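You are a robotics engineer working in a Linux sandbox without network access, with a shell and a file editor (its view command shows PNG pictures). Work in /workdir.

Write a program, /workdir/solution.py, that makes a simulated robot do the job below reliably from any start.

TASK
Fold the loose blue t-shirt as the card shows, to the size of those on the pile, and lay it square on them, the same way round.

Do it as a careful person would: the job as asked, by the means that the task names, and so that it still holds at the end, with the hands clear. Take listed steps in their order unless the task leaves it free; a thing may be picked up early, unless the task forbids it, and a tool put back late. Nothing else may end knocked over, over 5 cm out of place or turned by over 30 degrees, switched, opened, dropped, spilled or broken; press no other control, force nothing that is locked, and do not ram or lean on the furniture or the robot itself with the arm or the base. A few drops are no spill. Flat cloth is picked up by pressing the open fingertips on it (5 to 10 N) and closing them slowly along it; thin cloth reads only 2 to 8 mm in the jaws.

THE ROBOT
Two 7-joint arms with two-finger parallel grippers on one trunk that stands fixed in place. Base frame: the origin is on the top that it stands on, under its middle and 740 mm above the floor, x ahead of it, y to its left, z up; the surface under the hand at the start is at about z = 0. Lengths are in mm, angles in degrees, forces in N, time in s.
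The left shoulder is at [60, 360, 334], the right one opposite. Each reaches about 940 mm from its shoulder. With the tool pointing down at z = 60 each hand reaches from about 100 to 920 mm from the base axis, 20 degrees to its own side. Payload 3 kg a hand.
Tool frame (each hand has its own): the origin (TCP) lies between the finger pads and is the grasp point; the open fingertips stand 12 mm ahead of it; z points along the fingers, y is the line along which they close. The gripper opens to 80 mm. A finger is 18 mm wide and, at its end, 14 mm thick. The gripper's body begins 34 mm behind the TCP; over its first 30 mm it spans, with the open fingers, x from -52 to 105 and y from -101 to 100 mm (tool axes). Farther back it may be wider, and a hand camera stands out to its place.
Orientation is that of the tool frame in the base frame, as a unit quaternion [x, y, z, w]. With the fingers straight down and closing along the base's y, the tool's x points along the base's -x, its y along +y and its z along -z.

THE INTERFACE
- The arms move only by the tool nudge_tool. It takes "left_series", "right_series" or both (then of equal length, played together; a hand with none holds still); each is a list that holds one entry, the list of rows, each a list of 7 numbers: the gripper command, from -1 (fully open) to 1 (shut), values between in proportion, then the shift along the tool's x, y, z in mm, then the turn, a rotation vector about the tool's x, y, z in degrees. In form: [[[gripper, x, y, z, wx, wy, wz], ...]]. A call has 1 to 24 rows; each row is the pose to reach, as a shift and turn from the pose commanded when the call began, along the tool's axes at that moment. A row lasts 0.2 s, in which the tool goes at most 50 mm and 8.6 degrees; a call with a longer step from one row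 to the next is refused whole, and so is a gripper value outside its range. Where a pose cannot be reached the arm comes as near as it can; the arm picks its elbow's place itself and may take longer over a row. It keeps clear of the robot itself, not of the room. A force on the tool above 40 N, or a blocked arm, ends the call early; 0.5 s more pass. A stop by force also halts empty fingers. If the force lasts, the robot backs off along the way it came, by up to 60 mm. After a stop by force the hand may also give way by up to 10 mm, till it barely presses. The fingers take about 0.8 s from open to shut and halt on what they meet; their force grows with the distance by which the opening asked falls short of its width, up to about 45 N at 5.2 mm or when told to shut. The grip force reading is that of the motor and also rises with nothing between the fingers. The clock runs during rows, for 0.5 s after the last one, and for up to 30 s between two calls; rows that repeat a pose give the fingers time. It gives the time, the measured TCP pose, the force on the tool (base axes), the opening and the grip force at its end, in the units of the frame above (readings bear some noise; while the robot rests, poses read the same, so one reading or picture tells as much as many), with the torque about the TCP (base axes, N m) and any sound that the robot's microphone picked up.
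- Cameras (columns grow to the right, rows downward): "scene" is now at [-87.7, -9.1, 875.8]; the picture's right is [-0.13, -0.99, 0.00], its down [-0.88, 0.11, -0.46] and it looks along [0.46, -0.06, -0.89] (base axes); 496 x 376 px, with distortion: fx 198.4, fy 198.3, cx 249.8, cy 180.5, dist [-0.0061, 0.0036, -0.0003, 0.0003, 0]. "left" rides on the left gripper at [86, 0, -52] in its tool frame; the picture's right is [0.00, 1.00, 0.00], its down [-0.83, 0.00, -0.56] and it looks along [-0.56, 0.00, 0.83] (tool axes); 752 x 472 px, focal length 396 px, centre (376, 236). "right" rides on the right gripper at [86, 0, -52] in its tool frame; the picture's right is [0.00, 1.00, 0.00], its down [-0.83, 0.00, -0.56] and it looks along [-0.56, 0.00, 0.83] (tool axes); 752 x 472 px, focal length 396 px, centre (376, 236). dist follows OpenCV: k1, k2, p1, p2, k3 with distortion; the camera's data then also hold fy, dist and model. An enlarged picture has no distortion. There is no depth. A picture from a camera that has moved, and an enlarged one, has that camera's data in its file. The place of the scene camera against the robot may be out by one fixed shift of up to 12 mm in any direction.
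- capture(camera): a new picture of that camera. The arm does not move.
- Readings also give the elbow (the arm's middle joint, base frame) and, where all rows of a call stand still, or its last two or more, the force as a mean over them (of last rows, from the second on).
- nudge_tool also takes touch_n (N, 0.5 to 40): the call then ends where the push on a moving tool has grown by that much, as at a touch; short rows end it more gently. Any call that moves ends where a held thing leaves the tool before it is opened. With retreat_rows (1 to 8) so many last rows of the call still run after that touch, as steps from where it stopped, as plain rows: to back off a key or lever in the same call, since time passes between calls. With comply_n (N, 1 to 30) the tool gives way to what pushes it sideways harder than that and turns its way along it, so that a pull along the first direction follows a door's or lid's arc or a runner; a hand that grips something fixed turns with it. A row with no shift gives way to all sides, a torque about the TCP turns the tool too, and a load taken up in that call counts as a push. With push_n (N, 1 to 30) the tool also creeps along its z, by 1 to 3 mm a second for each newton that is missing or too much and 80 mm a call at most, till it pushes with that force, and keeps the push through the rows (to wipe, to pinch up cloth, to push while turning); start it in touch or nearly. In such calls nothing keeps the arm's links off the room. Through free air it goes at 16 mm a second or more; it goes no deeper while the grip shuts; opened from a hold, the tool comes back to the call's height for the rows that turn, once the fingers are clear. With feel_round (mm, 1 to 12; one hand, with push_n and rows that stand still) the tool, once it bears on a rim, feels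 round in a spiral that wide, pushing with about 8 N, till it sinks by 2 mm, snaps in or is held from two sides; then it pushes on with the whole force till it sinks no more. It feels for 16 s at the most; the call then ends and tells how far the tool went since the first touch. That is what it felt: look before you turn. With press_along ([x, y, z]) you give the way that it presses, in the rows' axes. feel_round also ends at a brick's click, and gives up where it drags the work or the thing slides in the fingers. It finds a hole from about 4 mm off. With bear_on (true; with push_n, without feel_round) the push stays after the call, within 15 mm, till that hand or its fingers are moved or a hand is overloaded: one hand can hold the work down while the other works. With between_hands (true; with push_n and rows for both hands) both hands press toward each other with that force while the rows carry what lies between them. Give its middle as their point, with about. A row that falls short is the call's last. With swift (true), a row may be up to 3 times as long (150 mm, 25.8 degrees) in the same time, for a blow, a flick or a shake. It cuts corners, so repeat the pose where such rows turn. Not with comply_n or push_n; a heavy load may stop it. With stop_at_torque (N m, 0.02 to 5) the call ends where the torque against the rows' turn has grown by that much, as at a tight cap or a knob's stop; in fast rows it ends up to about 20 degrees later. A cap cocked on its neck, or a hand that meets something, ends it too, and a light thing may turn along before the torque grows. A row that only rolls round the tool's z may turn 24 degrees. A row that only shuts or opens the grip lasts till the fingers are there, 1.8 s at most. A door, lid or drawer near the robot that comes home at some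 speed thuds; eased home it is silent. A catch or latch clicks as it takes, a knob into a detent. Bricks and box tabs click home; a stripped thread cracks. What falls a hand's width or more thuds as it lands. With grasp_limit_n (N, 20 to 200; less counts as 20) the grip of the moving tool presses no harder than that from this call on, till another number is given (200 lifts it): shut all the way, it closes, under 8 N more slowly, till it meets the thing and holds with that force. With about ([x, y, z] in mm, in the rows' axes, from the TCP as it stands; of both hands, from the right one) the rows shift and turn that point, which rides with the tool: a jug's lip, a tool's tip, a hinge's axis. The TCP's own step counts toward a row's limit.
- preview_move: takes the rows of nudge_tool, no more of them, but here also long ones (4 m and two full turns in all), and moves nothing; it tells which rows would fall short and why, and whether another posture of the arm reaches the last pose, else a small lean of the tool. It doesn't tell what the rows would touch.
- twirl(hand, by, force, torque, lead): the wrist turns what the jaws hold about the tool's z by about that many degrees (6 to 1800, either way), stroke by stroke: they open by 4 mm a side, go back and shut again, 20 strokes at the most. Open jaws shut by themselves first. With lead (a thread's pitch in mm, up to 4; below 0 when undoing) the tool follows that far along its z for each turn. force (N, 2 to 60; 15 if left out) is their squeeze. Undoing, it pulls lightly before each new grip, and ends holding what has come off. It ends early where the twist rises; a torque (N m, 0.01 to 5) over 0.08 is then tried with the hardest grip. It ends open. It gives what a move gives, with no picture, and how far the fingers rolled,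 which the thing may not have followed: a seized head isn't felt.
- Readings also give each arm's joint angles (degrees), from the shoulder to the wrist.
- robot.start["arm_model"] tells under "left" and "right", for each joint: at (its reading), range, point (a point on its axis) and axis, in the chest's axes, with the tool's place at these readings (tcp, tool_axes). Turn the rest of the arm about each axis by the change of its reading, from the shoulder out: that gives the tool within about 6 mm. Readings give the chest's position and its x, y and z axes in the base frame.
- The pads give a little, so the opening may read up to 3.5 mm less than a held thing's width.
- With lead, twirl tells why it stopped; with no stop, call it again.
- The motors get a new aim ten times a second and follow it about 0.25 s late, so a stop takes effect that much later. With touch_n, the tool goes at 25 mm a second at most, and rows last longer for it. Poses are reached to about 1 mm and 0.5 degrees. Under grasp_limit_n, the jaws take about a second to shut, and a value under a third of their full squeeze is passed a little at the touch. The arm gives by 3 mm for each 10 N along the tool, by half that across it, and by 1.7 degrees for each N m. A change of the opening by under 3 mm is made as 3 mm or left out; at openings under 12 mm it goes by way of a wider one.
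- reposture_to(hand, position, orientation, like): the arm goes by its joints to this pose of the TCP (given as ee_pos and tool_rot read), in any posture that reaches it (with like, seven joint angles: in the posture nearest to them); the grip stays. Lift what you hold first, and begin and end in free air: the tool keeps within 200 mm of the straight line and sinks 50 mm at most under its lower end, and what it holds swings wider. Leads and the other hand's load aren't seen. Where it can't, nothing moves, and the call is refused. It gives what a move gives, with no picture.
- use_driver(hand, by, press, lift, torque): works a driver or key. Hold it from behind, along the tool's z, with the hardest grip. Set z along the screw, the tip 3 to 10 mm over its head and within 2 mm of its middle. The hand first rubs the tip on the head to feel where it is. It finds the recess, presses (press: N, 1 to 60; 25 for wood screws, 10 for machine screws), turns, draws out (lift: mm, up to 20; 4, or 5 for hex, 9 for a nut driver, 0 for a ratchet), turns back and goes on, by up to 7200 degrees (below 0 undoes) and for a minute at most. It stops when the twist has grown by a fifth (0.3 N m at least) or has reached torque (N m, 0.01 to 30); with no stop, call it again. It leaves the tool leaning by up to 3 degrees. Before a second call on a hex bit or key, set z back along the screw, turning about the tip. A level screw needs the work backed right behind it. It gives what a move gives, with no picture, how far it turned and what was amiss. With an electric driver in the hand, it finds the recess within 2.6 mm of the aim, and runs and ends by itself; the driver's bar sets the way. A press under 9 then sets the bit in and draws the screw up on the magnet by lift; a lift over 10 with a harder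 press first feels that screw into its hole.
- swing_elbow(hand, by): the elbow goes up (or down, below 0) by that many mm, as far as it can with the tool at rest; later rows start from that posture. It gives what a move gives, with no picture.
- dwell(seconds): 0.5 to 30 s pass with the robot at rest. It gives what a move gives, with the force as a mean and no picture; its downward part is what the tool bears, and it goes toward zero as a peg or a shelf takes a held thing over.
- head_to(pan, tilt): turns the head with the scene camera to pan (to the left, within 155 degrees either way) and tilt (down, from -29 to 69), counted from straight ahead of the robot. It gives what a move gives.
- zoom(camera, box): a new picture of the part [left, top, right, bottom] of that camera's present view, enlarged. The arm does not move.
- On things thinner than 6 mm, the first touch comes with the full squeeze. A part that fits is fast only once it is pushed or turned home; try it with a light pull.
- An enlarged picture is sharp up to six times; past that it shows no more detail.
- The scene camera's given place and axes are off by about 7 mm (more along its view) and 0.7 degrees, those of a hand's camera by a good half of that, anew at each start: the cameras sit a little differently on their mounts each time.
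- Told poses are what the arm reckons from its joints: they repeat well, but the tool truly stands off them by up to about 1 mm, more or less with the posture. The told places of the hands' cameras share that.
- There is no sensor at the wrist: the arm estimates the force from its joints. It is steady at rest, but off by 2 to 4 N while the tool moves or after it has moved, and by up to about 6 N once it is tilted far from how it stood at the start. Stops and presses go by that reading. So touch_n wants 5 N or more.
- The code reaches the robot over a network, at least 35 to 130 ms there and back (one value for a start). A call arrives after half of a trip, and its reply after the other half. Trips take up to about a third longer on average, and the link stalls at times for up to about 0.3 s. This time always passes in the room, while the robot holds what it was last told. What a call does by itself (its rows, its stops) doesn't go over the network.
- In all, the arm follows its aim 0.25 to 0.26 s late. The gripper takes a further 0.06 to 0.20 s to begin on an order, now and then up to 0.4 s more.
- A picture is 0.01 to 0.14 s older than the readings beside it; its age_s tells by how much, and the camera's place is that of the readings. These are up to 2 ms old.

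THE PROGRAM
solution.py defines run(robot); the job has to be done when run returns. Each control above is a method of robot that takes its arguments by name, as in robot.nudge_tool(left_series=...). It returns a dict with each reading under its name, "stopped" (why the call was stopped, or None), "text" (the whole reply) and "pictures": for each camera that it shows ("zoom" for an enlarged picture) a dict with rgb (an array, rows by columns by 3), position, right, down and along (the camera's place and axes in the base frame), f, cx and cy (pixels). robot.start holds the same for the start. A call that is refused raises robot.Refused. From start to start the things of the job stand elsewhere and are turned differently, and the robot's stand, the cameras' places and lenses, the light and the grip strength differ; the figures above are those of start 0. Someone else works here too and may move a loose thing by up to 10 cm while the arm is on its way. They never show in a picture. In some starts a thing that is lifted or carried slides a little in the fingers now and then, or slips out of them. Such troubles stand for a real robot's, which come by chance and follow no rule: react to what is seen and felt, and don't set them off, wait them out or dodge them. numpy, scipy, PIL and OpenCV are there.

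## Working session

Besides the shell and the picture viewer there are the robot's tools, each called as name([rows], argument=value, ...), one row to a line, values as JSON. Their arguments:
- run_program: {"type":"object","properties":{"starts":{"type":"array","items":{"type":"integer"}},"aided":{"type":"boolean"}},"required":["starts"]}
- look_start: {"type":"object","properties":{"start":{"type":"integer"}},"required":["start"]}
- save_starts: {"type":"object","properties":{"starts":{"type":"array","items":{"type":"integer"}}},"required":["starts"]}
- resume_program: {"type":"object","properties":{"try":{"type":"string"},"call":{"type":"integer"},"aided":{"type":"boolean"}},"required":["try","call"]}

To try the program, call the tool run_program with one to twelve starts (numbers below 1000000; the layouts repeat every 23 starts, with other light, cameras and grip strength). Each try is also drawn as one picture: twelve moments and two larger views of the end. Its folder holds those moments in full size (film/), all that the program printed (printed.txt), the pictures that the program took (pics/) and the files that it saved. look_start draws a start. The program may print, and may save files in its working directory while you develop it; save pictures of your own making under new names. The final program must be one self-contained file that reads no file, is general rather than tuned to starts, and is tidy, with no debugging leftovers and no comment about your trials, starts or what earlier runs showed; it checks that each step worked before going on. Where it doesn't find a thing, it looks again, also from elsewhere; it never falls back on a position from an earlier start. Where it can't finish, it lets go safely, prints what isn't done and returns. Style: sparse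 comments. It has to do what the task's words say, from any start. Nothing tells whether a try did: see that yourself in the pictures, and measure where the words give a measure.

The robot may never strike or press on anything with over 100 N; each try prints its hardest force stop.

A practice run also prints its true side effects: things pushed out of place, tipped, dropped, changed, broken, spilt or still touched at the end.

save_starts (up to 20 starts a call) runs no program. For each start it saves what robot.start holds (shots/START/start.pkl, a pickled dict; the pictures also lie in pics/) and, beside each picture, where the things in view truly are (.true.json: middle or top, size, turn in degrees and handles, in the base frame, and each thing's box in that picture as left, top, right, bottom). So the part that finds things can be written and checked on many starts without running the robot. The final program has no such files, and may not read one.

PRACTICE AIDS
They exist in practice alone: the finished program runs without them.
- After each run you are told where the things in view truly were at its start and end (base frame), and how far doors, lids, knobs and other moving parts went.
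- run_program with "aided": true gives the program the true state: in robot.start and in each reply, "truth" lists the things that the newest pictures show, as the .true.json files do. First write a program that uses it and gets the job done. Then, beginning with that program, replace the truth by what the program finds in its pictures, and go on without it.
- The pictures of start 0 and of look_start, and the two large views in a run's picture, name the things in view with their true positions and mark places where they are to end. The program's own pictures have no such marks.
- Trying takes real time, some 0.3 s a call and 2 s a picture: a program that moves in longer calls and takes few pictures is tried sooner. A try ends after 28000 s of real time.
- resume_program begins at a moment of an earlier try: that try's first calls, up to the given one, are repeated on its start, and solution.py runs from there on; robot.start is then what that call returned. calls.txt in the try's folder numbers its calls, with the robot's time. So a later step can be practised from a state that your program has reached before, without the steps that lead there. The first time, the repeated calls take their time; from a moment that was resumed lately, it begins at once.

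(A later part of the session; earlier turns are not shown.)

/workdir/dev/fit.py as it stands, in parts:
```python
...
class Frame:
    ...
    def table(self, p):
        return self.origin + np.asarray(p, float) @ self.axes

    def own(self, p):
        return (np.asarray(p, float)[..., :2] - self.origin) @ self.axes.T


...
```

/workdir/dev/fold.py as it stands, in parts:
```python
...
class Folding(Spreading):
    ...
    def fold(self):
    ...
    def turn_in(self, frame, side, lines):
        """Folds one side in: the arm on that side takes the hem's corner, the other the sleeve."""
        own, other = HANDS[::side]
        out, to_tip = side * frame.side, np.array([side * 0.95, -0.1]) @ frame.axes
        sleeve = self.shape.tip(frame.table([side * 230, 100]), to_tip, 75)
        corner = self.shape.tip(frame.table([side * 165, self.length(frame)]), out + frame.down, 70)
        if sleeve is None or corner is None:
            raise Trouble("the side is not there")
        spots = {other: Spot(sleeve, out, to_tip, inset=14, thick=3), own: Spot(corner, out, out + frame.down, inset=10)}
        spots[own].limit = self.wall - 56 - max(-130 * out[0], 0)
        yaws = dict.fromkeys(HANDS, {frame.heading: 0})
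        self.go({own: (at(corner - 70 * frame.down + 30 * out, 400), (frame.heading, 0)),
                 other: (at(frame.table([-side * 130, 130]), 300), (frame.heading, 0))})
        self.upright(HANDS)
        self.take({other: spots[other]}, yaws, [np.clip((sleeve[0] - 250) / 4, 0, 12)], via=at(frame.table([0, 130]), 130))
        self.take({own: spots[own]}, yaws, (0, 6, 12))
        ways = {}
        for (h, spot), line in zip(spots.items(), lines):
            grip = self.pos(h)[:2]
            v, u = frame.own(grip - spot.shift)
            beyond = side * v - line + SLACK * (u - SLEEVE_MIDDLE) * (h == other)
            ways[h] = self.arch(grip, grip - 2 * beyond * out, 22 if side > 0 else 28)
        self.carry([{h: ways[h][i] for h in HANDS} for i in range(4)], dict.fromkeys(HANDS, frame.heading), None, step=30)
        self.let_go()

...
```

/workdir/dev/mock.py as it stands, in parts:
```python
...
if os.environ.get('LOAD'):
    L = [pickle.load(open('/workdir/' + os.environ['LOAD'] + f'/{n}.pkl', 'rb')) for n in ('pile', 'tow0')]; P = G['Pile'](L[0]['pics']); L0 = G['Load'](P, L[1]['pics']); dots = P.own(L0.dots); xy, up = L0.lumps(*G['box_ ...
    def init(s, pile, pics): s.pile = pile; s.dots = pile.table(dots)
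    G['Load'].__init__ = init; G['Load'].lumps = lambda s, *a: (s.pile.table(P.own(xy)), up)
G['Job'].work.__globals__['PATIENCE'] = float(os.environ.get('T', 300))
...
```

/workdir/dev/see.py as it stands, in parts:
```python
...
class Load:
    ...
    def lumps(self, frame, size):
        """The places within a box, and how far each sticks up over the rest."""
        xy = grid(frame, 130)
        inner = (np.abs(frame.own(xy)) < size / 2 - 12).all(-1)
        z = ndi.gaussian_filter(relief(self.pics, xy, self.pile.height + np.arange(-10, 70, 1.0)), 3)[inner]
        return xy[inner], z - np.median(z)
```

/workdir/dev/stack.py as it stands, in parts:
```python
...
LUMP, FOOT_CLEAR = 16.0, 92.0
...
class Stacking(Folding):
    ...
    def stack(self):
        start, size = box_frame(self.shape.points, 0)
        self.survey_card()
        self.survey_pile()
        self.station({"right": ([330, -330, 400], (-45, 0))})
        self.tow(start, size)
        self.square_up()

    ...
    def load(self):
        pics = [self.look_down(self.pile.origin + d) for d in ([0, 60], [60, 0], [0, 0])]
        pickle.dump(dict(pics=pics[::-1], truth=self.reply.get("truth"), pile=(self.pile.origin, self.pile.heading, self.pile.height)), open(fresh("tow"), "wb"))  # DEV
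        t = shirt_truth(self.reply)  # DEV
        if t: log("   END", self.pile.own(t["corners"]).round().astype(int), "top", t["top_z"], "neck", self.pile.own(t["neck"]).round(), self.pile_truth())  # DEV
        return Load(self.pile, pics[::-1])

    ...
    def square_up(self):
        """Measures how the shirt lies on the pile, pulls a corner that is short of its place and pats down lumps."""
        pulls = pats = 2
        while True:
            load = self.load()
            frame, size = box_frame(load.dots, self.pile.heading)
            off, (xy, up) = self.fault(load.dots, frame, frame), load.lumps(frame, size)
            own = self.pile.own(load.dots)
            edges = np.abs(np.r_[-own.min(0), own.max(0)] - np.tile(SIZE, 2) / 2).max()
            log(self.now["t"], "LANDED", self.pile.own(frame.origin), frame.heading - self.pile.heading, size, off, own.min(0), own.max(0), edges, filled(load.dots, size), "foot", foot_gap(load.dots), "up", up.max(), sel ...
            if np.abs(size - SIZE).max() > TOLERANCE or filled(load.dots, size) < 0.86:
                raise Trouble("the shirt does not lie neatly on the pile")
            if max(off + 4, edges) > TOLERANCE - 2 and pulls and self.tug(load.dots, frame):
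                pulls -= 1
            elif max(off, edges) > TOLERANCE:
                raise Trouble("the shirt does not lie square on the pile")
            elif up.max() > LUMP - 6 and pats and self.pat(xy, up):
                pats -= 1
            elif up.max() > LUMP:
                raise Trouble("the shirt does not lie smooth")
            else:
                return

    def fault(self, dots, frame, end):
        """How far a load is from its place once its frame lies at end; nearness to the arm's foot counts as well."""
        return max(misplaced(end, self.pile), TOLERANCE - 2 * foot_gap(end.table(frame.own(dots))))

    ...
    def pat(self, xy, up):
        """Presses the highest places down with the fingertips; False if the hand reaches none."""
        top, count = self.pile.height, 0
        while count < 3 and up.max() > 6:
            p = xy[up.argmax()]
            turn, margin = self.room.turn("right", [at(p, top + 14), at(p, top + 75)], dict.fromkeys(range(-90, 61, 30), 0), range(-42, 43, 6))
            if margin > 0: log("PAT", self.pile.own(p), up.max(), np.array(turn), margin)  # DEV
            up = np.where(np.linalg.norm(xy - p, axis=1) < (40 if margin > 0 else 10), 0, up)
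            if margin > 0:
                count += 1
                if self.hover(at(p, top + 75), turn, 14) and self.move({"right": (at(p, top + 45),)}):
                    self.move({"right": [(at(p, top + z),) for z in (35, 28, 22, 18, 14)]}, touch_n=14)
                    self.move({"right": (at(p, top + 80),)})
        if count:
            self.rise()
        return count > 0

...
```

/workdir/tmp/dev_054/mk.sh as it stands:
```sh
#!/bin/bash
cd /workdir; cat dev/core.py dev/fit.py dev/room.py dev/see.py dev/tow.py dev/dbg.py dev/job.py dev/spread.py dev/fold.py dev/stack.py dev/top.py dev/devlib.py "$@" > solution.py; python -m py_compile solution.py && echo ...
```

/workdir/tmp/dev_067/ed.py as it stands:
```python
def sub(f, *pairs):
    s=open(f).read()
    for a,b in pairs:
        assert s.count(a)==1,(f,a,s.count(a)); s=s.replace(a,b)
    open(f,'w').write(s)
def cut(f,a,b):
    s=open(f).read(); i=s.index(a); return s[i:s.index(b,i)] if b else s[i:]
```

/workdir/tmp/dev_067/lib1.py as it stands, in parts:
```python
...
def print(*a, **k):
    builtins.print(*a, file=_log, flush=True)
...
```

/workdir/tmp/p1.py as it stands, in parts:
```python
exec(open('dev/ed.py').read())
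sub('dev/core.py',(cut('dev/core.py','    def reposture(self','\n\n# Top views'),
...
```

View /workdir/tmp/m.png

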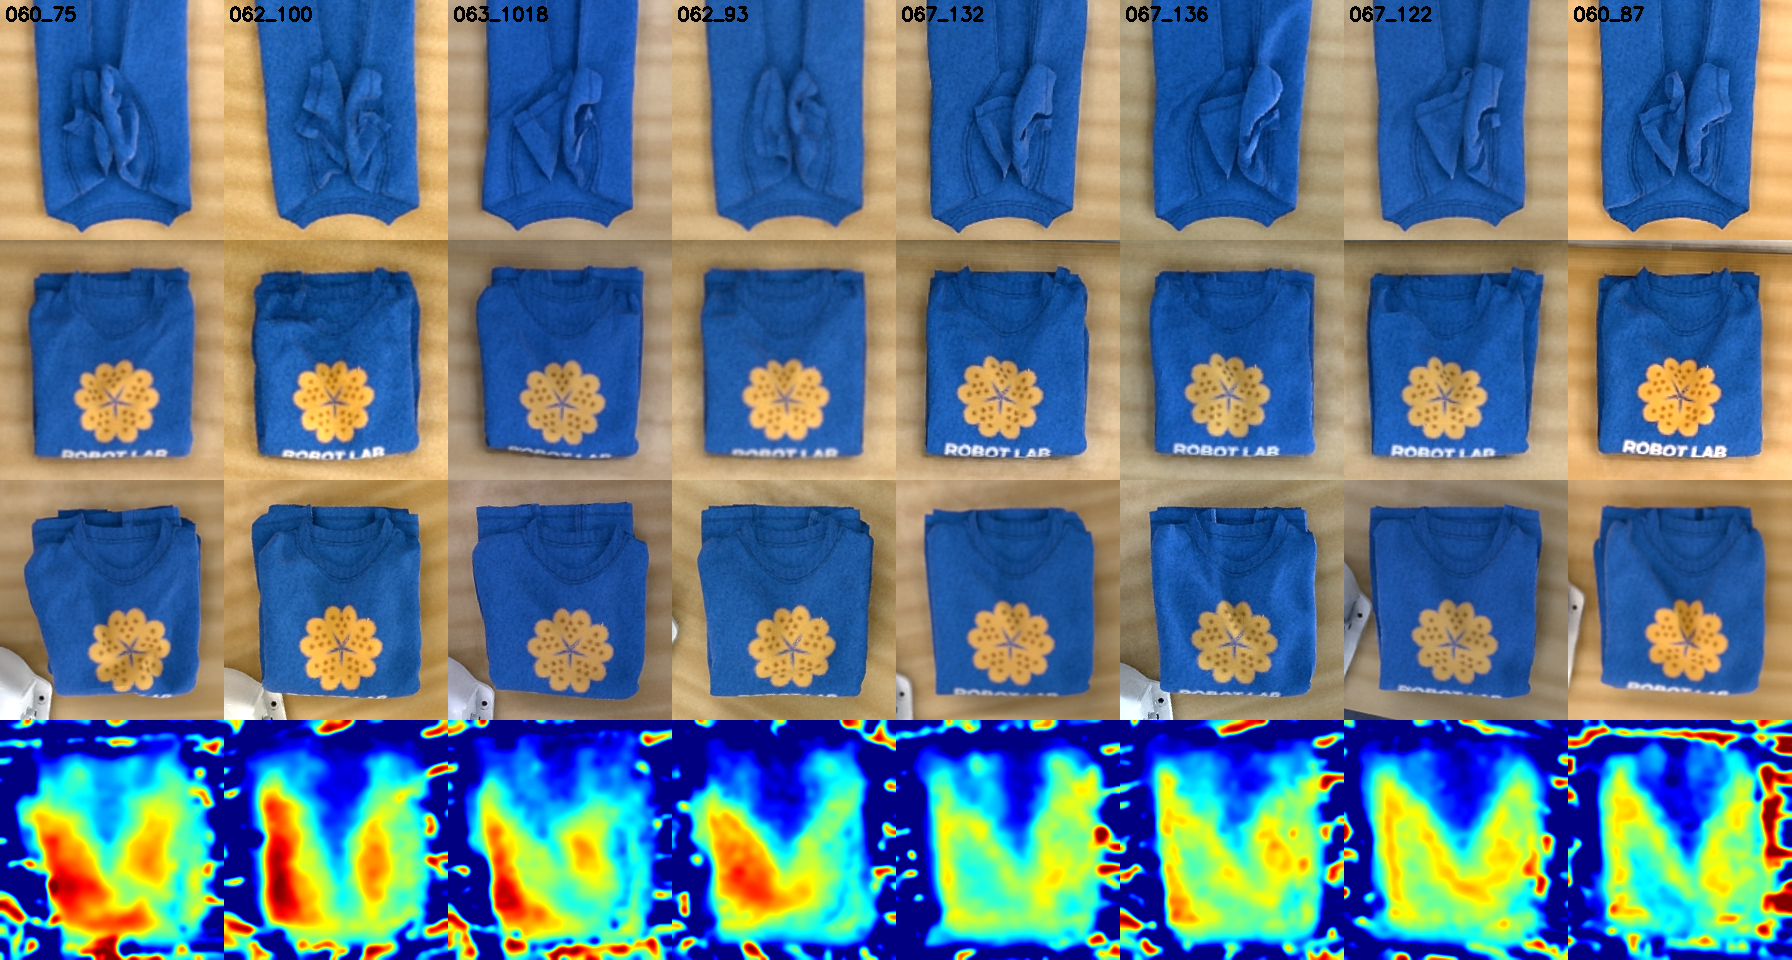

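```bash
cd /workdir && cp tmp/see_new.py dev/see.py && python - <<'E'
exec(open('dev/ed.py').read())
sub('dev/stack.py',
("off, (xy, up) = self.fault(load.dots, frame, frame), load.lumps(frame, size)","off, up = self.fault(load.dots, frame, frame), load.heights - np.median(load.heights)"),
("self.pile.own(xy[up.argmax()]))","self.pile.own(load.inner[up.argmax()]))"),
("elif up.max() > LUMP - 6 and pats and self.pat(xy, up):","elif up.max() > LUMP - 5 and pats and self.pat(load.inner, up):"),
("while count < 3 and up.max() > 6:","while count < 3 and up.max() > 7:"))
sub('dev/fold.py',("out, to_tip = side * frame.side, np.array([side * 0.95, -0.1]) @ frame.axes","out, to_tip = side * frame.side, side * np.array([0.95, 0.1]) @ frame.axes"))
sub('dev/mock.py',("xy, up = L0.lumps(*G['box_frame'](L0.dots, P.heading))","xy, up = L0.inner, L0.heights"),
("s.dots = pile.table(dots)\n    G['Load'].__init__ = init; G['Load'].lumps = lambda s, *a: (s.pile.table(P.own(xy)), up)","s.dots = pile.table(dots); s.inner = pile.table(P.own(xy)); s.heights = up\n    G['Load'].__init__ = init"))
E
dev/mk.sh dev/main.py; for L in 067_start126 060_start83; do T=250 LOAD=runs/$L python dev/mock.py 0 runs/052_start9/k03_s1.pkl T2 flat half strip pack; grep -E "CRASH|Error|ROUND|COLLAR|LANDED|PAT|TUG|TOW" tmp/mock/log.txt | cut -c1-200 | head -24; done
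python - <<'E'
for L in (8,11,21,3,6,7,0,18,13,10,2,22): print(L,[s for s in range(138,161) if s%23==L])
E
```

```text
ok
Not done: the shirt does not come to lie flat.
COLLAR -0.19 208.46
TOW [502.3, 17.5] 1.47 [215.7, 244.9] [-90.2, -104.6] [-79.0, -685.1] 838.62
192.2 LANDED [3.0, 0.3] -0.81 [224.2, 246.8] 4.63 [-110.0, -124.0] [114.0, 124.0] 7.0 0.94 foot 28.55 up 16.86 [82.0, -38.0]
PAT [82.0, -38.0] 16.86 [-90.0, -42.0] 8.02
PAT [78.0, -78.0] 12.82 [-90.0, -42.0] 13.72
PAT [86.0, 2.0] 9.73 [-90.0, -42.0] 4.12
216.4 LANDED [3.0, 0.3] -0.81 [224.2, 246.8] 4.63 [-110.0, -124.0] [114.0, 124.0] 7.0 0.94 foot 28.55 up 16.86 [82.0, -38.0]
PAT [82.0, -38.0] 16.86 [-90.0, -42.0] 8.02
PAT [78.0, -78.0] 12.82 [-90.0, -42.0] 13.72
PAT [86.0, 2.0] 9.73 [-90.0, -42.0] 4.12
240.6 LANDED [3.0, 0.3] -0.81 [224.2, 246.8] 4.63 [-110.0, -124.0] [114.0, 124.0] 7.0 0.94 foot 28.55 up 16.86 [82.0, -38.0]
240.6 ROUND FAILED the shirt does not lie smooth
262.4 ROUND FAILED the shirt does not come to lie flat
Done: the shirt lies folded and square on the pile.
COLLAR -0.19 208.46
TOW [502.3, 17.5] 1.47 [215.7, 244.9] [-90.2, -104.6] [-79.0, -685.1] 838.62
192.2 LANDED [-5.0, 8.0] 0.0 [210.0, 236.0] 8.0 [-110.0, -110.0] [100.0, 126.0] 12.0 0.95 foot 53.3 up 12.28 [70.0, 62.0]
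PAT [70.0, 62.0] 12.28 [-90.0, -42.0] 10.74
PAT [66.0, -0.0] 11.21 [-90.0, -42.0] 12.14
PAT [60.0, -74.0] 10.93 [-90.0, -42.0] 20.05
216.4 LANDED [-5.0, 8.0] 0.0 [210.0, 236.0] 8.0 [-110.0, -110.0] [100.0, 126.0] 12.0 0.95 foot 53.3 up 12.28 [70.0, 62.0]
PAT [70.0, 62.0] 12.28 [-90.0, -42.0] 10.74
PAT [66.0, -0.0] 11.21 [-90.0, -42.0] 12.14
PAT [60.0, -74.0] 10.93 [-90.0, -42.0] 20.05
240.6 LANDED [-5.0, 8.0] 0.0 [210.0, 236.0] 8.0 [-110.0, -110.0] [100.0, 126.0] 12.0 0.95 foot 53.3 up 12.28 [70.0, 62.0]
8 [146]
11 [149]
21 [159]
3 [141]
6 [144]
7 [145]
0 [138]
18 [156]
13 [151]
10 [148]
2 [140]
22 [160]
```

run_program(starts=[146,149,159,141,144,145,138,156,151,148,140,160], aided=true)

```text
start 146: the program ran to its end; ended at 322 s after 193 calls; force stops 0; side effects: none; picture: runs/068_start146/film.png
truly, at the start (base frame, mm): blue t-shirt middle [191.0, -125.0, 26.0], its own corners (two of the hem, then the upper outer ends) [[132.0, -132.0, 6.0], [170.0, -94.0, 2.0], [192.0, -160.0, 1.0], [229.0, 16.0, 7.0]], the middle of its top edge [240.0, -99.0, 2.0], 20% lying open; folding card middle [576.0, -477.0, 133.0], turned -101.0 degrees; folded blue t-shirt middle [156.0, -581.0, 52.0], turned -111.0 degrees
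truly, at the end (base frame, mm): blue t-shirt middle [143.0, -580.0, 74.0], its own corners (two of the hem, then the upper outer ends) [[282.0, -604.0, 76.0], [257.0, -660.0, 75.0], [90.0, -641.0, 78.0], [106.0, -517.0, 73.0]], the middle of its top edge [240.0, -612.0, 69.0], 28% lying open; folded blue t-shirt middle [156.0, -581.0, 52.0], turned -111.0 degrees
Done: the shirt lies folded and square on the pile.

start 149: the program ran to its end; ended at 664 s after 386 calls; force stops 0; side effects: none; picture: runs/068_start149/film.png
truly, at the start (base frame, mm): blue t-shirt middle [181.0, -12.0, 26.0], its own corners (two of the hem, then the upper outer ends) [[133.0, -46.0, 6.0], [148.0, 5.0, 2.0], [198.0, -42.0, 1.0], [148.0, 130.0, 7.0]], the middle of its top edge [212.0, 34.0, 2.0], 20% lying open; folding card middle [478.0, -441.0, 133.0], turned -94.0 degrees
truly, at the end (base frame, mm): blue t-shirt middle [108.0, -579.0, 74.0], its own corners (two of the hem, then the upper outer ends) [[244.0, -589.0, 79.0], [212.0, -669.0, 76.0], [57.0, -656.0, 73.0], [80.0, -493.0, 79.0]], the middle of its top edge [219.0, -590.0, 74.0], 28% lying open; folded blue t-shirt middle [120.0, -580.0, 52.0], turned -102.0 degrees
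Done: the shirt lies folded and square on the pile.

start 159: the program ran to its end; ended at 325 s after 209 calls; force stops 0; side effects: none; picture: runs/068_start159/film.png
truly, at the start (base frame, mm): blue t-shirt middle [200.0, -131.0, 26.0], its own corners (two of the hem, then the upper outer ends) [[151.0, -164.0, 6.0], [167.0, -113.0, 2.0], [216.0, -162.0, 1.0], [171.0, 12.0, 7.0]], the middle of its top edge [232.0, -86.0, 2.0], 20% lying open; folding card middle [569.0, -498.0, 133.0], turned -81.0 degrees
truly, at the end (base frame, mm): blue t-shirt middle [140.0, -585.0, 74.0], its own corners (two of the hem, then the upper outer ends) [[278.0, -599.0, 78.0], [254.0, -664.0, 77.0], [85.0, -646.0, 72.0], [108.0, -504.0, 71.0]], the middle of its top edge [233.0, -618.0, 68.0], 29% lying open; folded blue t-shirt middle [159.0, -589.0, 52.0], turned -108.0 degrees
Done: the shirt lies folded and square on the pile.

start 141: the program ran to its end; ended at 299 s after 168 calls; force stops 0; side effects: none; picture: runs/068_start141/film.png
truly, at the start (base frame, mm): blue t-shirt middle [170.0, -114.0, 26.0], its own corners (two of the hem, then the upper outer ends) [[118.0, -143.0, 6.0], [140.0, -94.0, 2.0], [184.0, -147.0, 1.0], [155.0, 31.0, 7.0]], the middle of its top edge [207.0, -72.0, 2.0], 20% lying open; folded blue t-shirt middle [145.0, -583.0, 52.0], turned -103.0 degrees; folding card middle [517.0, -724.0, 133.0], turned -96.0 degrees
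truly, at the end (base frame, mm): blue t-shirt middle [137.0, -581.0, 74.0], its own corners (two of the hem, then the upper outer ends) [[273.0, -583.0, 73.0], [247.0, -662.0, 83.0], [84.0, -631.0, 71.0], [92.0, -508.0, 78.0]], the middle of its top edge [237.0, -613.0, 69.0], 29% lying open; folded blue t-shirt middle [145.0, -583.0, 52.0], turned -103.0 degrees
Done: the shirt lies folded and square on the pile.

start 144: the program ran to its end; ended at 279 s after 166 calls; force stops 0; side effects: none; picture: runs/068_start144/film.png
truly, at the start (base frame, mm): blue t-shirt middle [225.0, -174.0, 26.0], its own corners (two of the hem, then the upper outer ends) [[166.0, -184.0, 6.0], [202.0, -144.0, 2.0], [227.0, -209.0, 1.0], [255.0, -31.0, 7.0]], the middle of its top edge [272.0, -145.0, 2.0], 20% lying open; folding card middle [481.0, -546.0, 133.0], turned -95.0 degrees; folded blue t-shirt middle [186.0, -565.0, 52.0], turned -97.0 degrees
truly, at the end (base frame, mm): blue t-shirt middle [178.0, -556.0, 75.0], its own corners (two of the hem, then the upper outer ends) [[310.0, -540.0, 74.0], [300.0, -619.0, 73.0], [118.0, -635.0, 78.0], [127.0, -482.0, 75.0]], the middle of its top edge [286.0, -580.0, 70.0], 27% lying open; folded blue t-shirt middle [186.0, -567.0, 52.0], turned -98.0 degrees
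Done: the shirt lies folded and square on the pile.

start 145: the program ran to its end; ended at 314 s after 188 calls; force stops 0; side effects: none; picture: runs/068_start145/film.png
truly, at the start (base frame, mm): blue t-shirt middle [217.0, -97.0, 26.0], its own corners (two of the hem, then the upper outer ends) [[157.0, -95.0, 6.0], [201.0, -64.0, 2.0], [212.0, -132.0, 1.0], [277.0, 36.0, 7.0]], the middle of its top edge [269.0, -79.0, 2.0], 20% lying open; folding card middle [458.0, -596.0, 133.0], turned -72.0 degrees
truly, at the end (base frame, mm): blue t-shirt middle [85.0, -578.0, 74.0], its own corners (two of the hem, then the upper outer ends) [[211.0, -511.0, 75.0], [226.0, -619.0, 74.0], [76.0, -652.0, 71.0], [31.0, -534.0, 71.0]], the middle of its top edge [184.0, -553.0, 68.0], 28% lying open; folded blue t-shirt middle [102.0, -571.0, 52.0], turned -76.0 degrees
Done: the shirt lies folded and square on the pile.

start 138: the program ran to its end; ended at 348 s after 211 calls; force stops 0; side effects: none; picture: runs/068_start138/film.png
truly, at the start (base frame, mm): blue t-shirt middle [185.0, -132.0, 26.0], its own corners (two of the hem, then the upper outer ends) [[127.0, -147.0, 6.0], [159.0, -104.0, 2.0], [190.0, -166.0, 1.0], [203.0, 13.0, 7.0]], the middle of its top edge [229.0, -99.0, 2.0], 21% lying open; folding card middle [467.0, -567.0, 133.0], turned -100.0 degrees
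truly, at the end (base frame, mm): blue t-shirt middle [14.0, -591.0, 73.0], its own corners (two of the hem, then the upper outer ends) [[157.0, -564.0, 69.0], [144.0, -652.0, 73.0], [-14.0, -701.0, 56.0], [-29.0, -520.0, 71.0]], the middle of its top edge [114.0, -598.0, 68.0], 29% lying open
Done: the shirt lies folded and square on the pile.

start 156: the program ran to its end; ended at 1581 s after 906 calls; force stops 0; side effects: none; picture: runs/068_start156/film.png
truly, at the start (base frame, mm): blue t-shirt middle [189.0, -113.0, 26.0], its own corners (two of the hem, then the upper outer ends) [[137.0, -143.0, 6.0], [157.0, -93.0, 2.0], [203.0, -145.0, 1.0], [169.0, 31.0, 7.0]], the middle of its top edge [224.0, -70.0, 2.0], 20% lying open; folding card middle [524.0, -536.0, 133.0], turned -99.0 degrees
truly, at the end (base frame, mm): blue t-shirt middle [46.0, -595.0, 74.0], its own corners (two of the hem, then the upper outer ends) [[185.0, -563.0, 81.0], [182.0, -652.0, 81.0], [13.0, -651.0, 73.0], [-14.0, -544.0, 73.0]], the middle of its top edge [144.0, -577.0, 76.0], 29% lying open; folded blue t-shirt middle [58.0, -588.0, 52.0], turned -85.0 degrees
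Done: the shirt lies folded and square on the pile.

start 151: the program ran to its end; ended at 448 s after 243 calls; force stops 0; side effects: none; picture: runs/068_start151/film.png
truly, at the start (base frame, mm): blue t-shirt middle [163.0, -51.0, 26.0], its own corners (two of the hem, then the upper outer ends) [[119.0, -91.0, 6.0], [128.0, -38.0, 2.0], [184.0, -79.0, 1.0], [113.0, 86.0, 7.0]], the middle of its top edge [188.0, -1.0, 2.0], 20% lying open; folding card middle [488.0, -672.0, 133.0], turned -98.0 degrees; folded blue t-shirt middle [99.0, -588.0, 52.0], turned -80.0 degrees; folded blue t-shirt middle [112.0, -582.0, 31.0], turned -79.0 degrees; folded blue t-shirt middle [105.0, -578.0, 10.0], turned -82.0 degrees
truly, at the end (base frame, mm): blue t-shirt middle [82.0, -593.0, 74.0], its own corners (two of the hem, then the upper outer ends) [[210.0, -543.0, 78.0], [203.0, -608.0, 77.0], [67.0, -690.0, 76.0], [26.0, -545.0, 71.0]], the middle of its top edge [193.0, -574.0, 72.0], 27% lying open; folded blue t-shirt middle [99.0, -588.0, 52.0], turned -80.0 degrees
Done: the shirt lies folded and square on the pile.

start 148: the program ran to its end; ended at 262 s after 148 calls; force stops 0; side effects: none; picture: runs/068_start148/film.png
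truly, at the start (base frame, mm): blue t-shirt middle [167.0, -121.0, 26.0], its own corners (two of the hem, then the upper outer ends) [[113.0, -146.0, 6.0], [137.0, -98.0, 2.0], [178.0, -154.0, 1.0], [159.0, 25.0, 7.0]], the middle of its top edge [205.0, -81.0, 2.0], 20% lying open; folded blue t-shirt middle [262.0, -539.0, 52.0], turned -75.0 degrees; folded blue t-shirt middle [274.0, -533.0, 31.0], turned -74.0 degrees; folded blue t-shirt middle [267.0, -530.0, 10.0], turned -77.0 degrees; folding card middle [598.0, -687.0, 133.0], turned -92.0 degrees
truly, at the end (base frame, mm): blue t-shirt middle [251.0, -543.0, 75.0], its own corners (two of the hem, then the upper outer ends) [[370.0, -495.0, 77.0], [379.0, -551.0, 74.0], [247.0, -596.0, 89.0], [187.0, -497.0, 71.0]], the middle of its top edge [362.0, -526.0, 70.0], 27% lying open; folded blue t-shirt middle [262.0, -540.0, 52.0], turned -75.0 degrees
Done: the shirt lies folded and square on the pile.

start 140: the program ran to its end; ended at 336 s after 192 calls; force stops 0; side effects: none; picture: runs/068_start140/film.png
truly, at the start (base frame, mm): blue t-shirt middle [162.0, -129.0, 26.0], its own corners (two of the hem, then the upper outer ends) [[120.0, -173.0, 6.0], [126.0, -119.0, 2.0], [184.0, -156.0, 1.0], [101.0, 4.0, 7.0]], the middle of its top edge [183.0, -78.0, 2.0], 20% lying open; folded blue t-shirt middle [196.0, -602.0, 52.0], turned -115.0 degrees; folded blue t-shirt middle [203.0, -606.0, 31.0], turned -114.0 degrees; folded blue t-shirt middle [200.0, -597.0, 10.0], turned -116.0 degrees; folding card middle [561.0, -699.0, 133.0], turned -85.0 degrees
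truly, at the end (base frame, mm): blue t-shirt middle [182.0, -595.0, 75.0], its own corners (two of the hem, then the upper outer ends) [[316.0, -630.0, 77.0], [264.0, -697.0, 75.0], [116.0, -652.0, 70.0], [180.0, -517.0, 71.0]], the middle of its top edge [283.0, -642.0, 69.0], 28% lying open; folded blue t-shirt middle [196.0, -602.0, 52.0], turned -115.0 degrees
Done: the shirt lies folded and square on the pile.

start 160: the program ran to its end; ended at 317 s after 188 calls; force stops 1, the hardest at 40 N; side effects: none; picture: runs/068_start160/film.png
truly, at the start (base frame, mm): blue t-shirt middle [166.0, -121.0, 26.0], its own corners (two of the hem, then the upper outer ends) [[106.0, -120.0, 6.0], [149.0, -88.0, 2.0], [162.0, -156.0, 1.0], [223.0, 13.0, 7.0]], the middle of its top edge [218.0, -102.0, 2.0], 20% lying open; folded blue t-shirt middle [258.0, -662.0, 52.0], turned -81.0 degrees; folded blue t-shirt middle [270.0, -656.0, 31.0], turned -80.0 degrees; folded blue t-shirt middle [264.0, -652.0, 10.0], turned -82.0 degrees; folding card middle [612.0, -715.0, 133.0], turned -91.0 degrees
truly, at the end (base frame, mm): blue t-shirt middle [253.0, -670.0, 73.0], its own corners (two of the hem, then the upper outer ends) [[382.0, -614.0, 65.0], [392.0, -749.0, 59.0], [227.0, -743.0, 72.0], [192.0, -616.0, 71.0]], the middle of its top edge [357.0, -653.0, 68.0], 29% lying open; folded blue t-shirt middle [258.0, -662.0, 52.0], turned -81.0 degrees
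Done: the shirt lies folded and square on the pile.
```

```bash
cd /workdir; for d in runs/068_start*; do echo "== $d"; grep -E "COLLAR|PACK|LANDED|END|TUG|ROUND|STOP|TROUBLE|SHORT|CRASH" $d/log.txt | sed -E 's/END \[\[.*\]\] top ([0-9.]+) neck (\[[^]]*\]).*/top \1 neck \2/' | cut -c1-170; done
```

```text
== runs/068_start138
COLLAR 11.52 181.43
PACK [224.1, 240.8] 0.92 True
   top 97.0 neck [4.0, 102.0]
265.1 LANDED [3.3, 6.9] -3.58 [216.5, 250.9] 13.35 [-102.0, -122.0] [114.0, 136.0] 14.0 0.92 foot 30.92 up 14.15 [-44.0, -94.0]
TUG [-74.9, -119.3] [-14.1, -0.1] 4.31
   top 97.0 neck [-5.0, 92.0]
287.3 LANDED [-1.0, 4.0] 0.0 [218.0, 256.0] 4.0 [-110.0, -124.0] [108.0, 132.0] 10.0 0.91 foot 34.92 up 18.1 [76.0, -86.0]
   top 95.0 neck [-3.0, 92.0]
316.9 LANDED [1.0, 3.0] 0.0 [218.0, 258.0] 3.0 [-108.0, -126.0] [110.0, 132.0] 10.0 0.91 foot 34.92 up 11.3 [-72.0, -50.0]
   top 93.0 neck [-4.0, 92.0]
347.5 LANDED [1.7, 3.2] -1.36 [221.6, 256.1] 5.64 [-110.0, -126.0] [110.0, 132.0] 10.0 0.91 foot 35.21 up 8.16 [-58.0, 16.0]
== runs/068_start140
COLLAR 9.58 186.79
PACK [210.6, 238.3] 0.95 True
   top 102.0 neck [2.0, 95.0]
306.5 LANDED [2.8, -3.8] -0.86 [207.8, 242.8] 5.31 [-102.0, -126.0] [106.0, 118.0] 5.0 0.96 foot 39.46 up 14.8 [76.0, -36.0]
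   top 96.0 neck [5.0, 94.0]
336.1 LANDED [2.0, -3.0] 0.0 [208.0, 246.0] 3.0 [-102.0, -126.0] [106.0, 120.0] 5.0 0.95 foot 39.46 up 8.12 [78.0, -44.0]
== runs/068_start141
COLLAR 3.27 179.41
PACK [210.0, 238.0] 0.96 True
   top 98.0 neck [-3.0, 94.0]
268.1 LANDED [5.0, 3.6] -0.83 [216.9, 242.0] 6.73 [-104.0, -118.0] [112.0, 126.0] 5.0 0.94 foot 12.37 up 15.11 [-56.0, -6.0]
   top 97.0 neck [-3.0, 94.0]
299.2 LANDED [3.0, 2.8] -0.76 [220.9, 240.2] 4.55 [-108.0, -118.0] [112.0, 124.0] 5.0 0.93 foot 13.65 up 9.13 [-50.0, -22.0]
== runs/068_start144
COLLAR 8.01 178.41
PACK [210.0, 240.0] 0.93 True
   top 98.0 neck [2.0, 90.0]
257.0 LANDED [4.1, -7.4] 4.29 [220.8, 244.2] 15.21 [-102.0, -124.0] [120.0, 120.0] 13.0 0.9 foot 18.37 up 11.36 [-38.0, -66.0]
TUG [117.2, 97.0] [-6.5, 13.8] 5.79
   top 98.0 neck [4.0, 100.0]
279.2 LANDED [10.0, -1.0] 0.0 [220.0, 242.0] 10.0 [-100.0, -122.0] [120.0, 120.0] 13.0 0.92 foot 7.41 up 9.81 [78.0, -80.0]
== runs/068_start145
COLLAR 6.52 177.88
PACK [220.0, 242.0] 0.91 True
   top 102.0 neck [5.0, 92.0]
262.4 LANDED [7.7, -1.4] -3.69 [213.7, 238.6] 15.35 [-104.0, -124.0] [110.0, 122.0] 3.0 0.95 foot 12.42 up 17.48 [-86.0, -20.0]
TUG [-82.0, -120.0] [-12.8, 3.4] 4.06
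   top 103.0 neck [-4.0, 83.0]
283.5 LANDED [1.0, -4.0] -0.0 [210.0, 244.0] 4.0 [-104.0, -126.0] [106.0, 118.0] 4.0 0.94 foot 16.34 up 19.28 [-90.0, -16.0]
   top 95.0 neck [-2.0, 83.0]
313.4 LANDED [2.1, -4.7] -1.1 [212.2, 240.8] 6.62 [-106.0, -126.0] [106.0, 116.0] 6.0 0.95 foot 16.34 up 10.34 [-58.0, -22.0]
== runs/068_start146
COLLAR 0.99 180.55
PACK [211.6, 242.9] 0.94 True
   top 99.0 neck [3.0, 85.0]
261.2 LANDED [2.7, -1.1] 1.33 [208.0, 246.6] 6.27 [-102.0, -126.0] [108.0, 122.0] 5.0 0.95 foot 5.87 up 13.5 [-62.0, -28.0]
   top 96.0 neck [3.0, 85.0]
290.4 LANDED [-1.0, 0.8] 2.6 [207.2, 247.1] 6.33 [-106.0, -126.0] [106.0, 124.0] 4.0 0.96 foot 7.52 up 11.78 [-58.0, -34.0]
   top 95.0 neck [5.0, 85.0]
321.5 LANDED [0.5, 0.7] 2.56 [210.7, 247.0] 5.74 [-106.0, -126.0] [108.0, 122.0] 4.0 0.95 foot 7.52 up 9.58 [-60.0, -30.0]
== runs/068_start148
COLLAR 0.3 180.14
PACK [210.0, 236.0] 0.92 True
   top 100.0 neck [-9.0, 99.0]
261.9 LANDED [4.1, -2.2] -3.73 [210.2, 231.5] 11.91 [-106.0, -122.0] [104.0, 118.0] 4.0 0.94 foot 41.84 up 10.5 [-56.0, -6.0]
== runs/068_start149
COLLAR 11.74 188.01
PACK [223.3, 230.0] 0.93 True
   top 105.0 neck [-14.0, 106.0]
259.8 LANDED [-9.9, 6.0] -5.19 [226.5, 238.3] 20.82 [-128.0, -120.0] [98.0, 132.0] 21.0 0.91 foot 24.52 up 18.26 [62.0, -18.0]
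TUG [-111.1, 99.4] [6.1, 12.7] 14.35
   top 104.0 neck [-21.0, 114.0]
290.7 LANDED [-15.6, 10.8] -1.61 [226.6, 242.2] 18.86 [-130.0, -112.0] [96.0, 134.0] 23.0 0.92 foot 23.91 up 18.89 [58.0, -16.0]
290.7 ROUND FAILED the shirt does not lie square on the pile
   top 104.0 neck [-21.0, 114.0]
343.6 SHORT left [268.4, -98.3, 612.6, -27.3, -0.3, 1.1] aim [270.0, -86.2, 620.0, -27.8, 0.0, 0.0] [31.8, -4.1, 31.9, 80.5, 1.6, 103.9, 36.7] 
343.6 TROUBLE a move fell short
COLLAR 6.72 180.08
PACK [220.0, 236.9] 0.93 True
   top 100.0 neck [7.0, 98.0]
603.8 LANDED [1.0, 1.0] -0.0 [218.0, 242.0] 1.0 [-108.0, -120.0] [110.0, 122.0] 3.0 0.94 foot 20.87 up 15.67 [84.0, -76.0]
   top 98.0 neck [14.0, 97.0]
634.1 LANDED [6.5, -0.1] -1.1 [221.3, 241.4] 8.79 [-104.0, -122.0] [116.0, 122.0] 9.0 0.93 foot 17.65 up 11.66 [-70.0, 62.0]
   top 96.0 neck [14.0, 97.0]
663.9 LANDED [6.0, 1.0] -0.0 [220.0, 242.0] 6.0 [-104.0, -120.0] [116.0, 122.0] 9.0 0.93 foot 19.97 up 10.99 [-84.0, -36.0]
== runs/068_start151
16.8 TROUBLE the cloth is not where it was
39.2 SHORT left [94.3, -108.0, 277.0, -224.1, 13.9, -0.1] aim [70.6, -125.4, 103.5, -245.8, 18.0, 0.0] [68.1, -3.7, 14.5, 129.6, 10.5, 65.4, -147.1] arm can: row 5 (row 5
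39.2 TROUBLE a move fell short
62.9 TROUBLE the cloth is not where it was
85.3 SHORT left [94.7, -108.1, 277.1, -223.4, 14.1, 0.2] aim [70.5, -125.3, 103.5, -245.2, 18.0, 0.0] [68.2, -3.8, 14.2, 129.7, 10.9, 65.3, -146.6] arm can: row 5 (row 5:
85.3 TROUBLE a move fell short
COLLAR 3.43 184.89
PACK [207.3, 239.6] 0.94 True
   top 103.0 neck [-1.0, 95.0]
417.0 LANDED [0.0, -6.0] 0.0 [204.0, 240.0] 6.0 [-102.0, -126.0] [102.0, 114.0] 8.0 0.95 foot 42.5 up 20.28 [86.0, -32.0]
   top 94.0 neck [1.0, 95.0]
447.8 LANDED [3.0, -6.0] -0.0 [206.0, 240.0] 6.0 [-100.0, -126.0] [106.0, 114.0] 8.0 0.95 foot 41.09 up 9.23 [-90.0, -48.0]
== runs/068_start156
COLLAR 9.08 175.67
PACK [204.9, 243.8] 0.94 True
   top 105.0 neck [5.0, 80.0]
271.8 LANDED [8.0, -4.0] 0.0 [212.0, 244.0] 8.0 [-98.0, -126.0] [114.0, 118.0] 9.0 0.94 foot 19.23 up 17.71 [72.0, -100.0]
   top 94.0 neck [5.0, 80.0]
302.7 LANDED [7.0, -4.0] 0.0 [210.0, 244.0] 7.0 [-98.0, -126.0] [112.0, 118.0] 9.0 0.95 foot 20.89 up 19.86 [-46.0, -114.0]
   top 93.0 neck [5.0, 80.0]
332.1 LANDED [7.0, -3.0] 0.0 [210.0, 246.0] 7.0 [-98.0, -126.0] [112.0, 120.0] 9.0 0.94 foot 21.22 up 19.55 [-50.0, -116.0]
332.1 ROUND FAILED the shirt does not lie smooth
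   top 93.0 neck [5.0, 80.0]
358.6 SHORT right [341.4, -31.2, 486.5, -0.2, -0.1, -0.0] aim [520.0, 60.0, 40.0, -0.0, 0.0, 0.0] [-33.0, -52.9, 52.1, 116.3, 39.8, 100.0, 13.1] arm can: row 7 (row 7: th
358.6 ROUND FAILED a move fell short
   top 87.0 neck [542.0, 437.0]
COLLAR 11.31 181.7
PACK [214.1, 241.5] 0.91 True
   top 119.0 neck [5.0, 89.0]
684.6 LANDED [2.1, 4.0] -6.12 [220.5, 243.6] 15.32 [-104.0, -126.0] [110.0, 134.0] 12.0 0.92 foot 23.07 up 32.98 [68.0, -58.0]
TUG [95.2, -93.0] [-10.2, -16.5] 5.1
   top 104.0 neck [10.0, 85.0]
715.8 LANDED [5.8, 1.3] -2.6 [214.5, 249.2] 11.13 [-102.0, -126.0] [112.0, 128.0] 6.0 0.92 foot 21.1 up 26.39 [-54.0, -112.0]
   top 101.0 neck [10.0, 85.0]
745.1 LANDED [6.0, 0.6] -4.09 [218.6, 247.9] 14.48 [-102.0, -128.0] [114.0, 128.0] 7.0 0.92 foot 19.6 up 24.46 [-58.0, -112.0]
TUG [-87.8, -122.2] [-14.5, 5.1] 2.1
   top 102.0 neck [4.0, 77.0]
769.0 LANDED [-1.0, -1.0] -0.0 [218.0, 250.0] 1.0 [-110.0, -126.0] [108.0, 124.0] 4.0 0.92 foot 25.07 up 23.16 [-64.0, -112.0]
   top 98.0 neck [4.0, 77.0]
799.0 LANDED [-1.0, -1.0] -0.0 [218.0, 250.0] 1.0 [-110.0, -126.0] [108.0, 124.0] 4.0 0.92 foot 25.07 up 20.05 [-66.0, -114.0]
799.0 ROUND FAILED the shirt does not lie smooth
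   top 98.0 neck [4.0, 77.0]
828.9 SHORT right [341.1, -31.2, 486.2, -0.0, -0.0, 0.1] aim [520.0, 60.0, 40.0, -0.0, 0.0, 0.0] [-33.6, -53.6, 52.2, 116.3, 40.3, 100.4, 12.5]  arm can: row 7 (row 7: th
828.9 ROUND FAILED a move fell short
   top 97.0 neck [544.0, 417.0]
COLLAR 9.84 188.29
PACK [225.4, 225.7] 0.74 False
1153.3 ROUND FAILED the last fold did not come out neat
   top 47.0 neck [539.0, 588.0]
COLLAR 6.01 182.85
PACK [217.6, 241.5] 0.92 True
   top 101.0 neck [-7.0, 94.0]
1493.9 LANDED [-3.5, 5.8] -4.54 [215.8, 242.8] 14.06 [-116.0, -122.0] [100.0, 128.0] 9.0 0.93 foot 38.23 up 21.2 [-64.0, -110.0]
TUG [87.8, -104.4] [-6.2, -13.8] 3.71
   top 98.0 neck [7.0, 85.0]
1520.2 LANDED [-0.2, -0.1] -3.69 [217.7, 250.2] 7.92 [-114.0, -124.0] [106.0, 128.0] 7.0 0.91 foot 30.23 up 15.96 [46.0, -30.0]
   top 96.0 neck [7.0, 85.0]
1550.5 LANDED [-0.2, -1.6] -4.24 [216.4, 249.0] 9.31 [-112.0, -124.0] [106.0, 128.0] 6.0 0.92 foot 30.51 up 16.43 [-70.0, -112.0]
   top 94.0 neck [7.0, 85.0]
1580.8 LANDED [-0.1, -0.7] -3.18 [216.0, 247.8] 6.72 [-112.0, -124.0] [106.0, 126.0] 5.0 0.92 foot 30.39 up 13.15 [48.0, -28.0]
== runs/068_start159
COLLAR 6.55 178.59
PACK [211.3, 236.5] 0.92 True
   top 106.0 neck [5.0, 87.0]
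246.5 LANDED [7.0, -2.0] -0.0 [222.0, 240.0] 7.0 [-104.0, -122.0] [118.0, 118.0] 11.0 0.92 foot 20.46 up 19.24 [64.0, -90.0]
   top 98.0 neck [12.0, 84.0]
275.8 LANDED [9.4, -3.2] 1.43 [222.6, 242.2] 12.35 [-102.0, -124.0] [122.0, 120.0] 15.0 0.92 foot 24.93 up 13.06 [-54.0, -80.0]
TUG [-89.6, -116.1] [1.3, -6.1] 8.48
   top 99.0 neck [-1.0, 78.0]
296.8 LANDED [4.0, -6.0] -0.0 [224.0, 244.0] 6.0 [-108.0, -128.0] [116.0, 116.0] 9.0 0.91 foot 24.17 up 13.81 [68.0, -104.0]
   top 97.0 neck [-1.0, 78.0]
324.8 LANDED [3.0, -6.0] -0.0 [226.0, 244.0] 6.0 [-110.0, -128.0] [116.0, 116.0] 9.0 0.91 foot 22.61 up 11.34 [-62.0, 6.0]
== runs/068_start160
COLLAR 7.55 179.3
209.8 STOP stopped in row 17 (left hand): the force on the tool passed its limit at 40 N (the readings are from after the stop); th
209.8 TROUBLE a move fell short
PACK [224.2, 233.1] 0.92 True
   top 97.0 neck [-20.0, 107.0]
261.5 LANDED [-7.8, 8.2] -4.48 [224.6, 239.1] 17.16 [-124.0, -116.0] [100.0, 134.0] 17.0 0.94 foot 151.99 up 8.03 [72.0, -34.0]
TUG [93.0, -95.0] [-2.3, -17.8] 4.13
   top 101.0 neck [-2.0, 96.0]
288.1 LANDED [-9.0, 2.0] 0.0 [222.0, 244.0] 9.0 [-120.0, -120.0] [102.0, 124.0] 13.0 0.93 foot 155.47 up 13.4 [74.0, 72.0]
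   top 96.0 neck [-2.0, 97.0]
316.5 LANDED [-6.3, 4.2] -2.29 [221.7, 242.4] 11.01 [-120.0, -118.0] [102.0, 124.0] 13.0 0.93 foot 155.47 up 9.57 [76.0, -16.0]
```

```bash
cd /workdir && Z=1 python dev/ends.py 6 last runs/068_start* | tail -3
```

```text
(no output)
```

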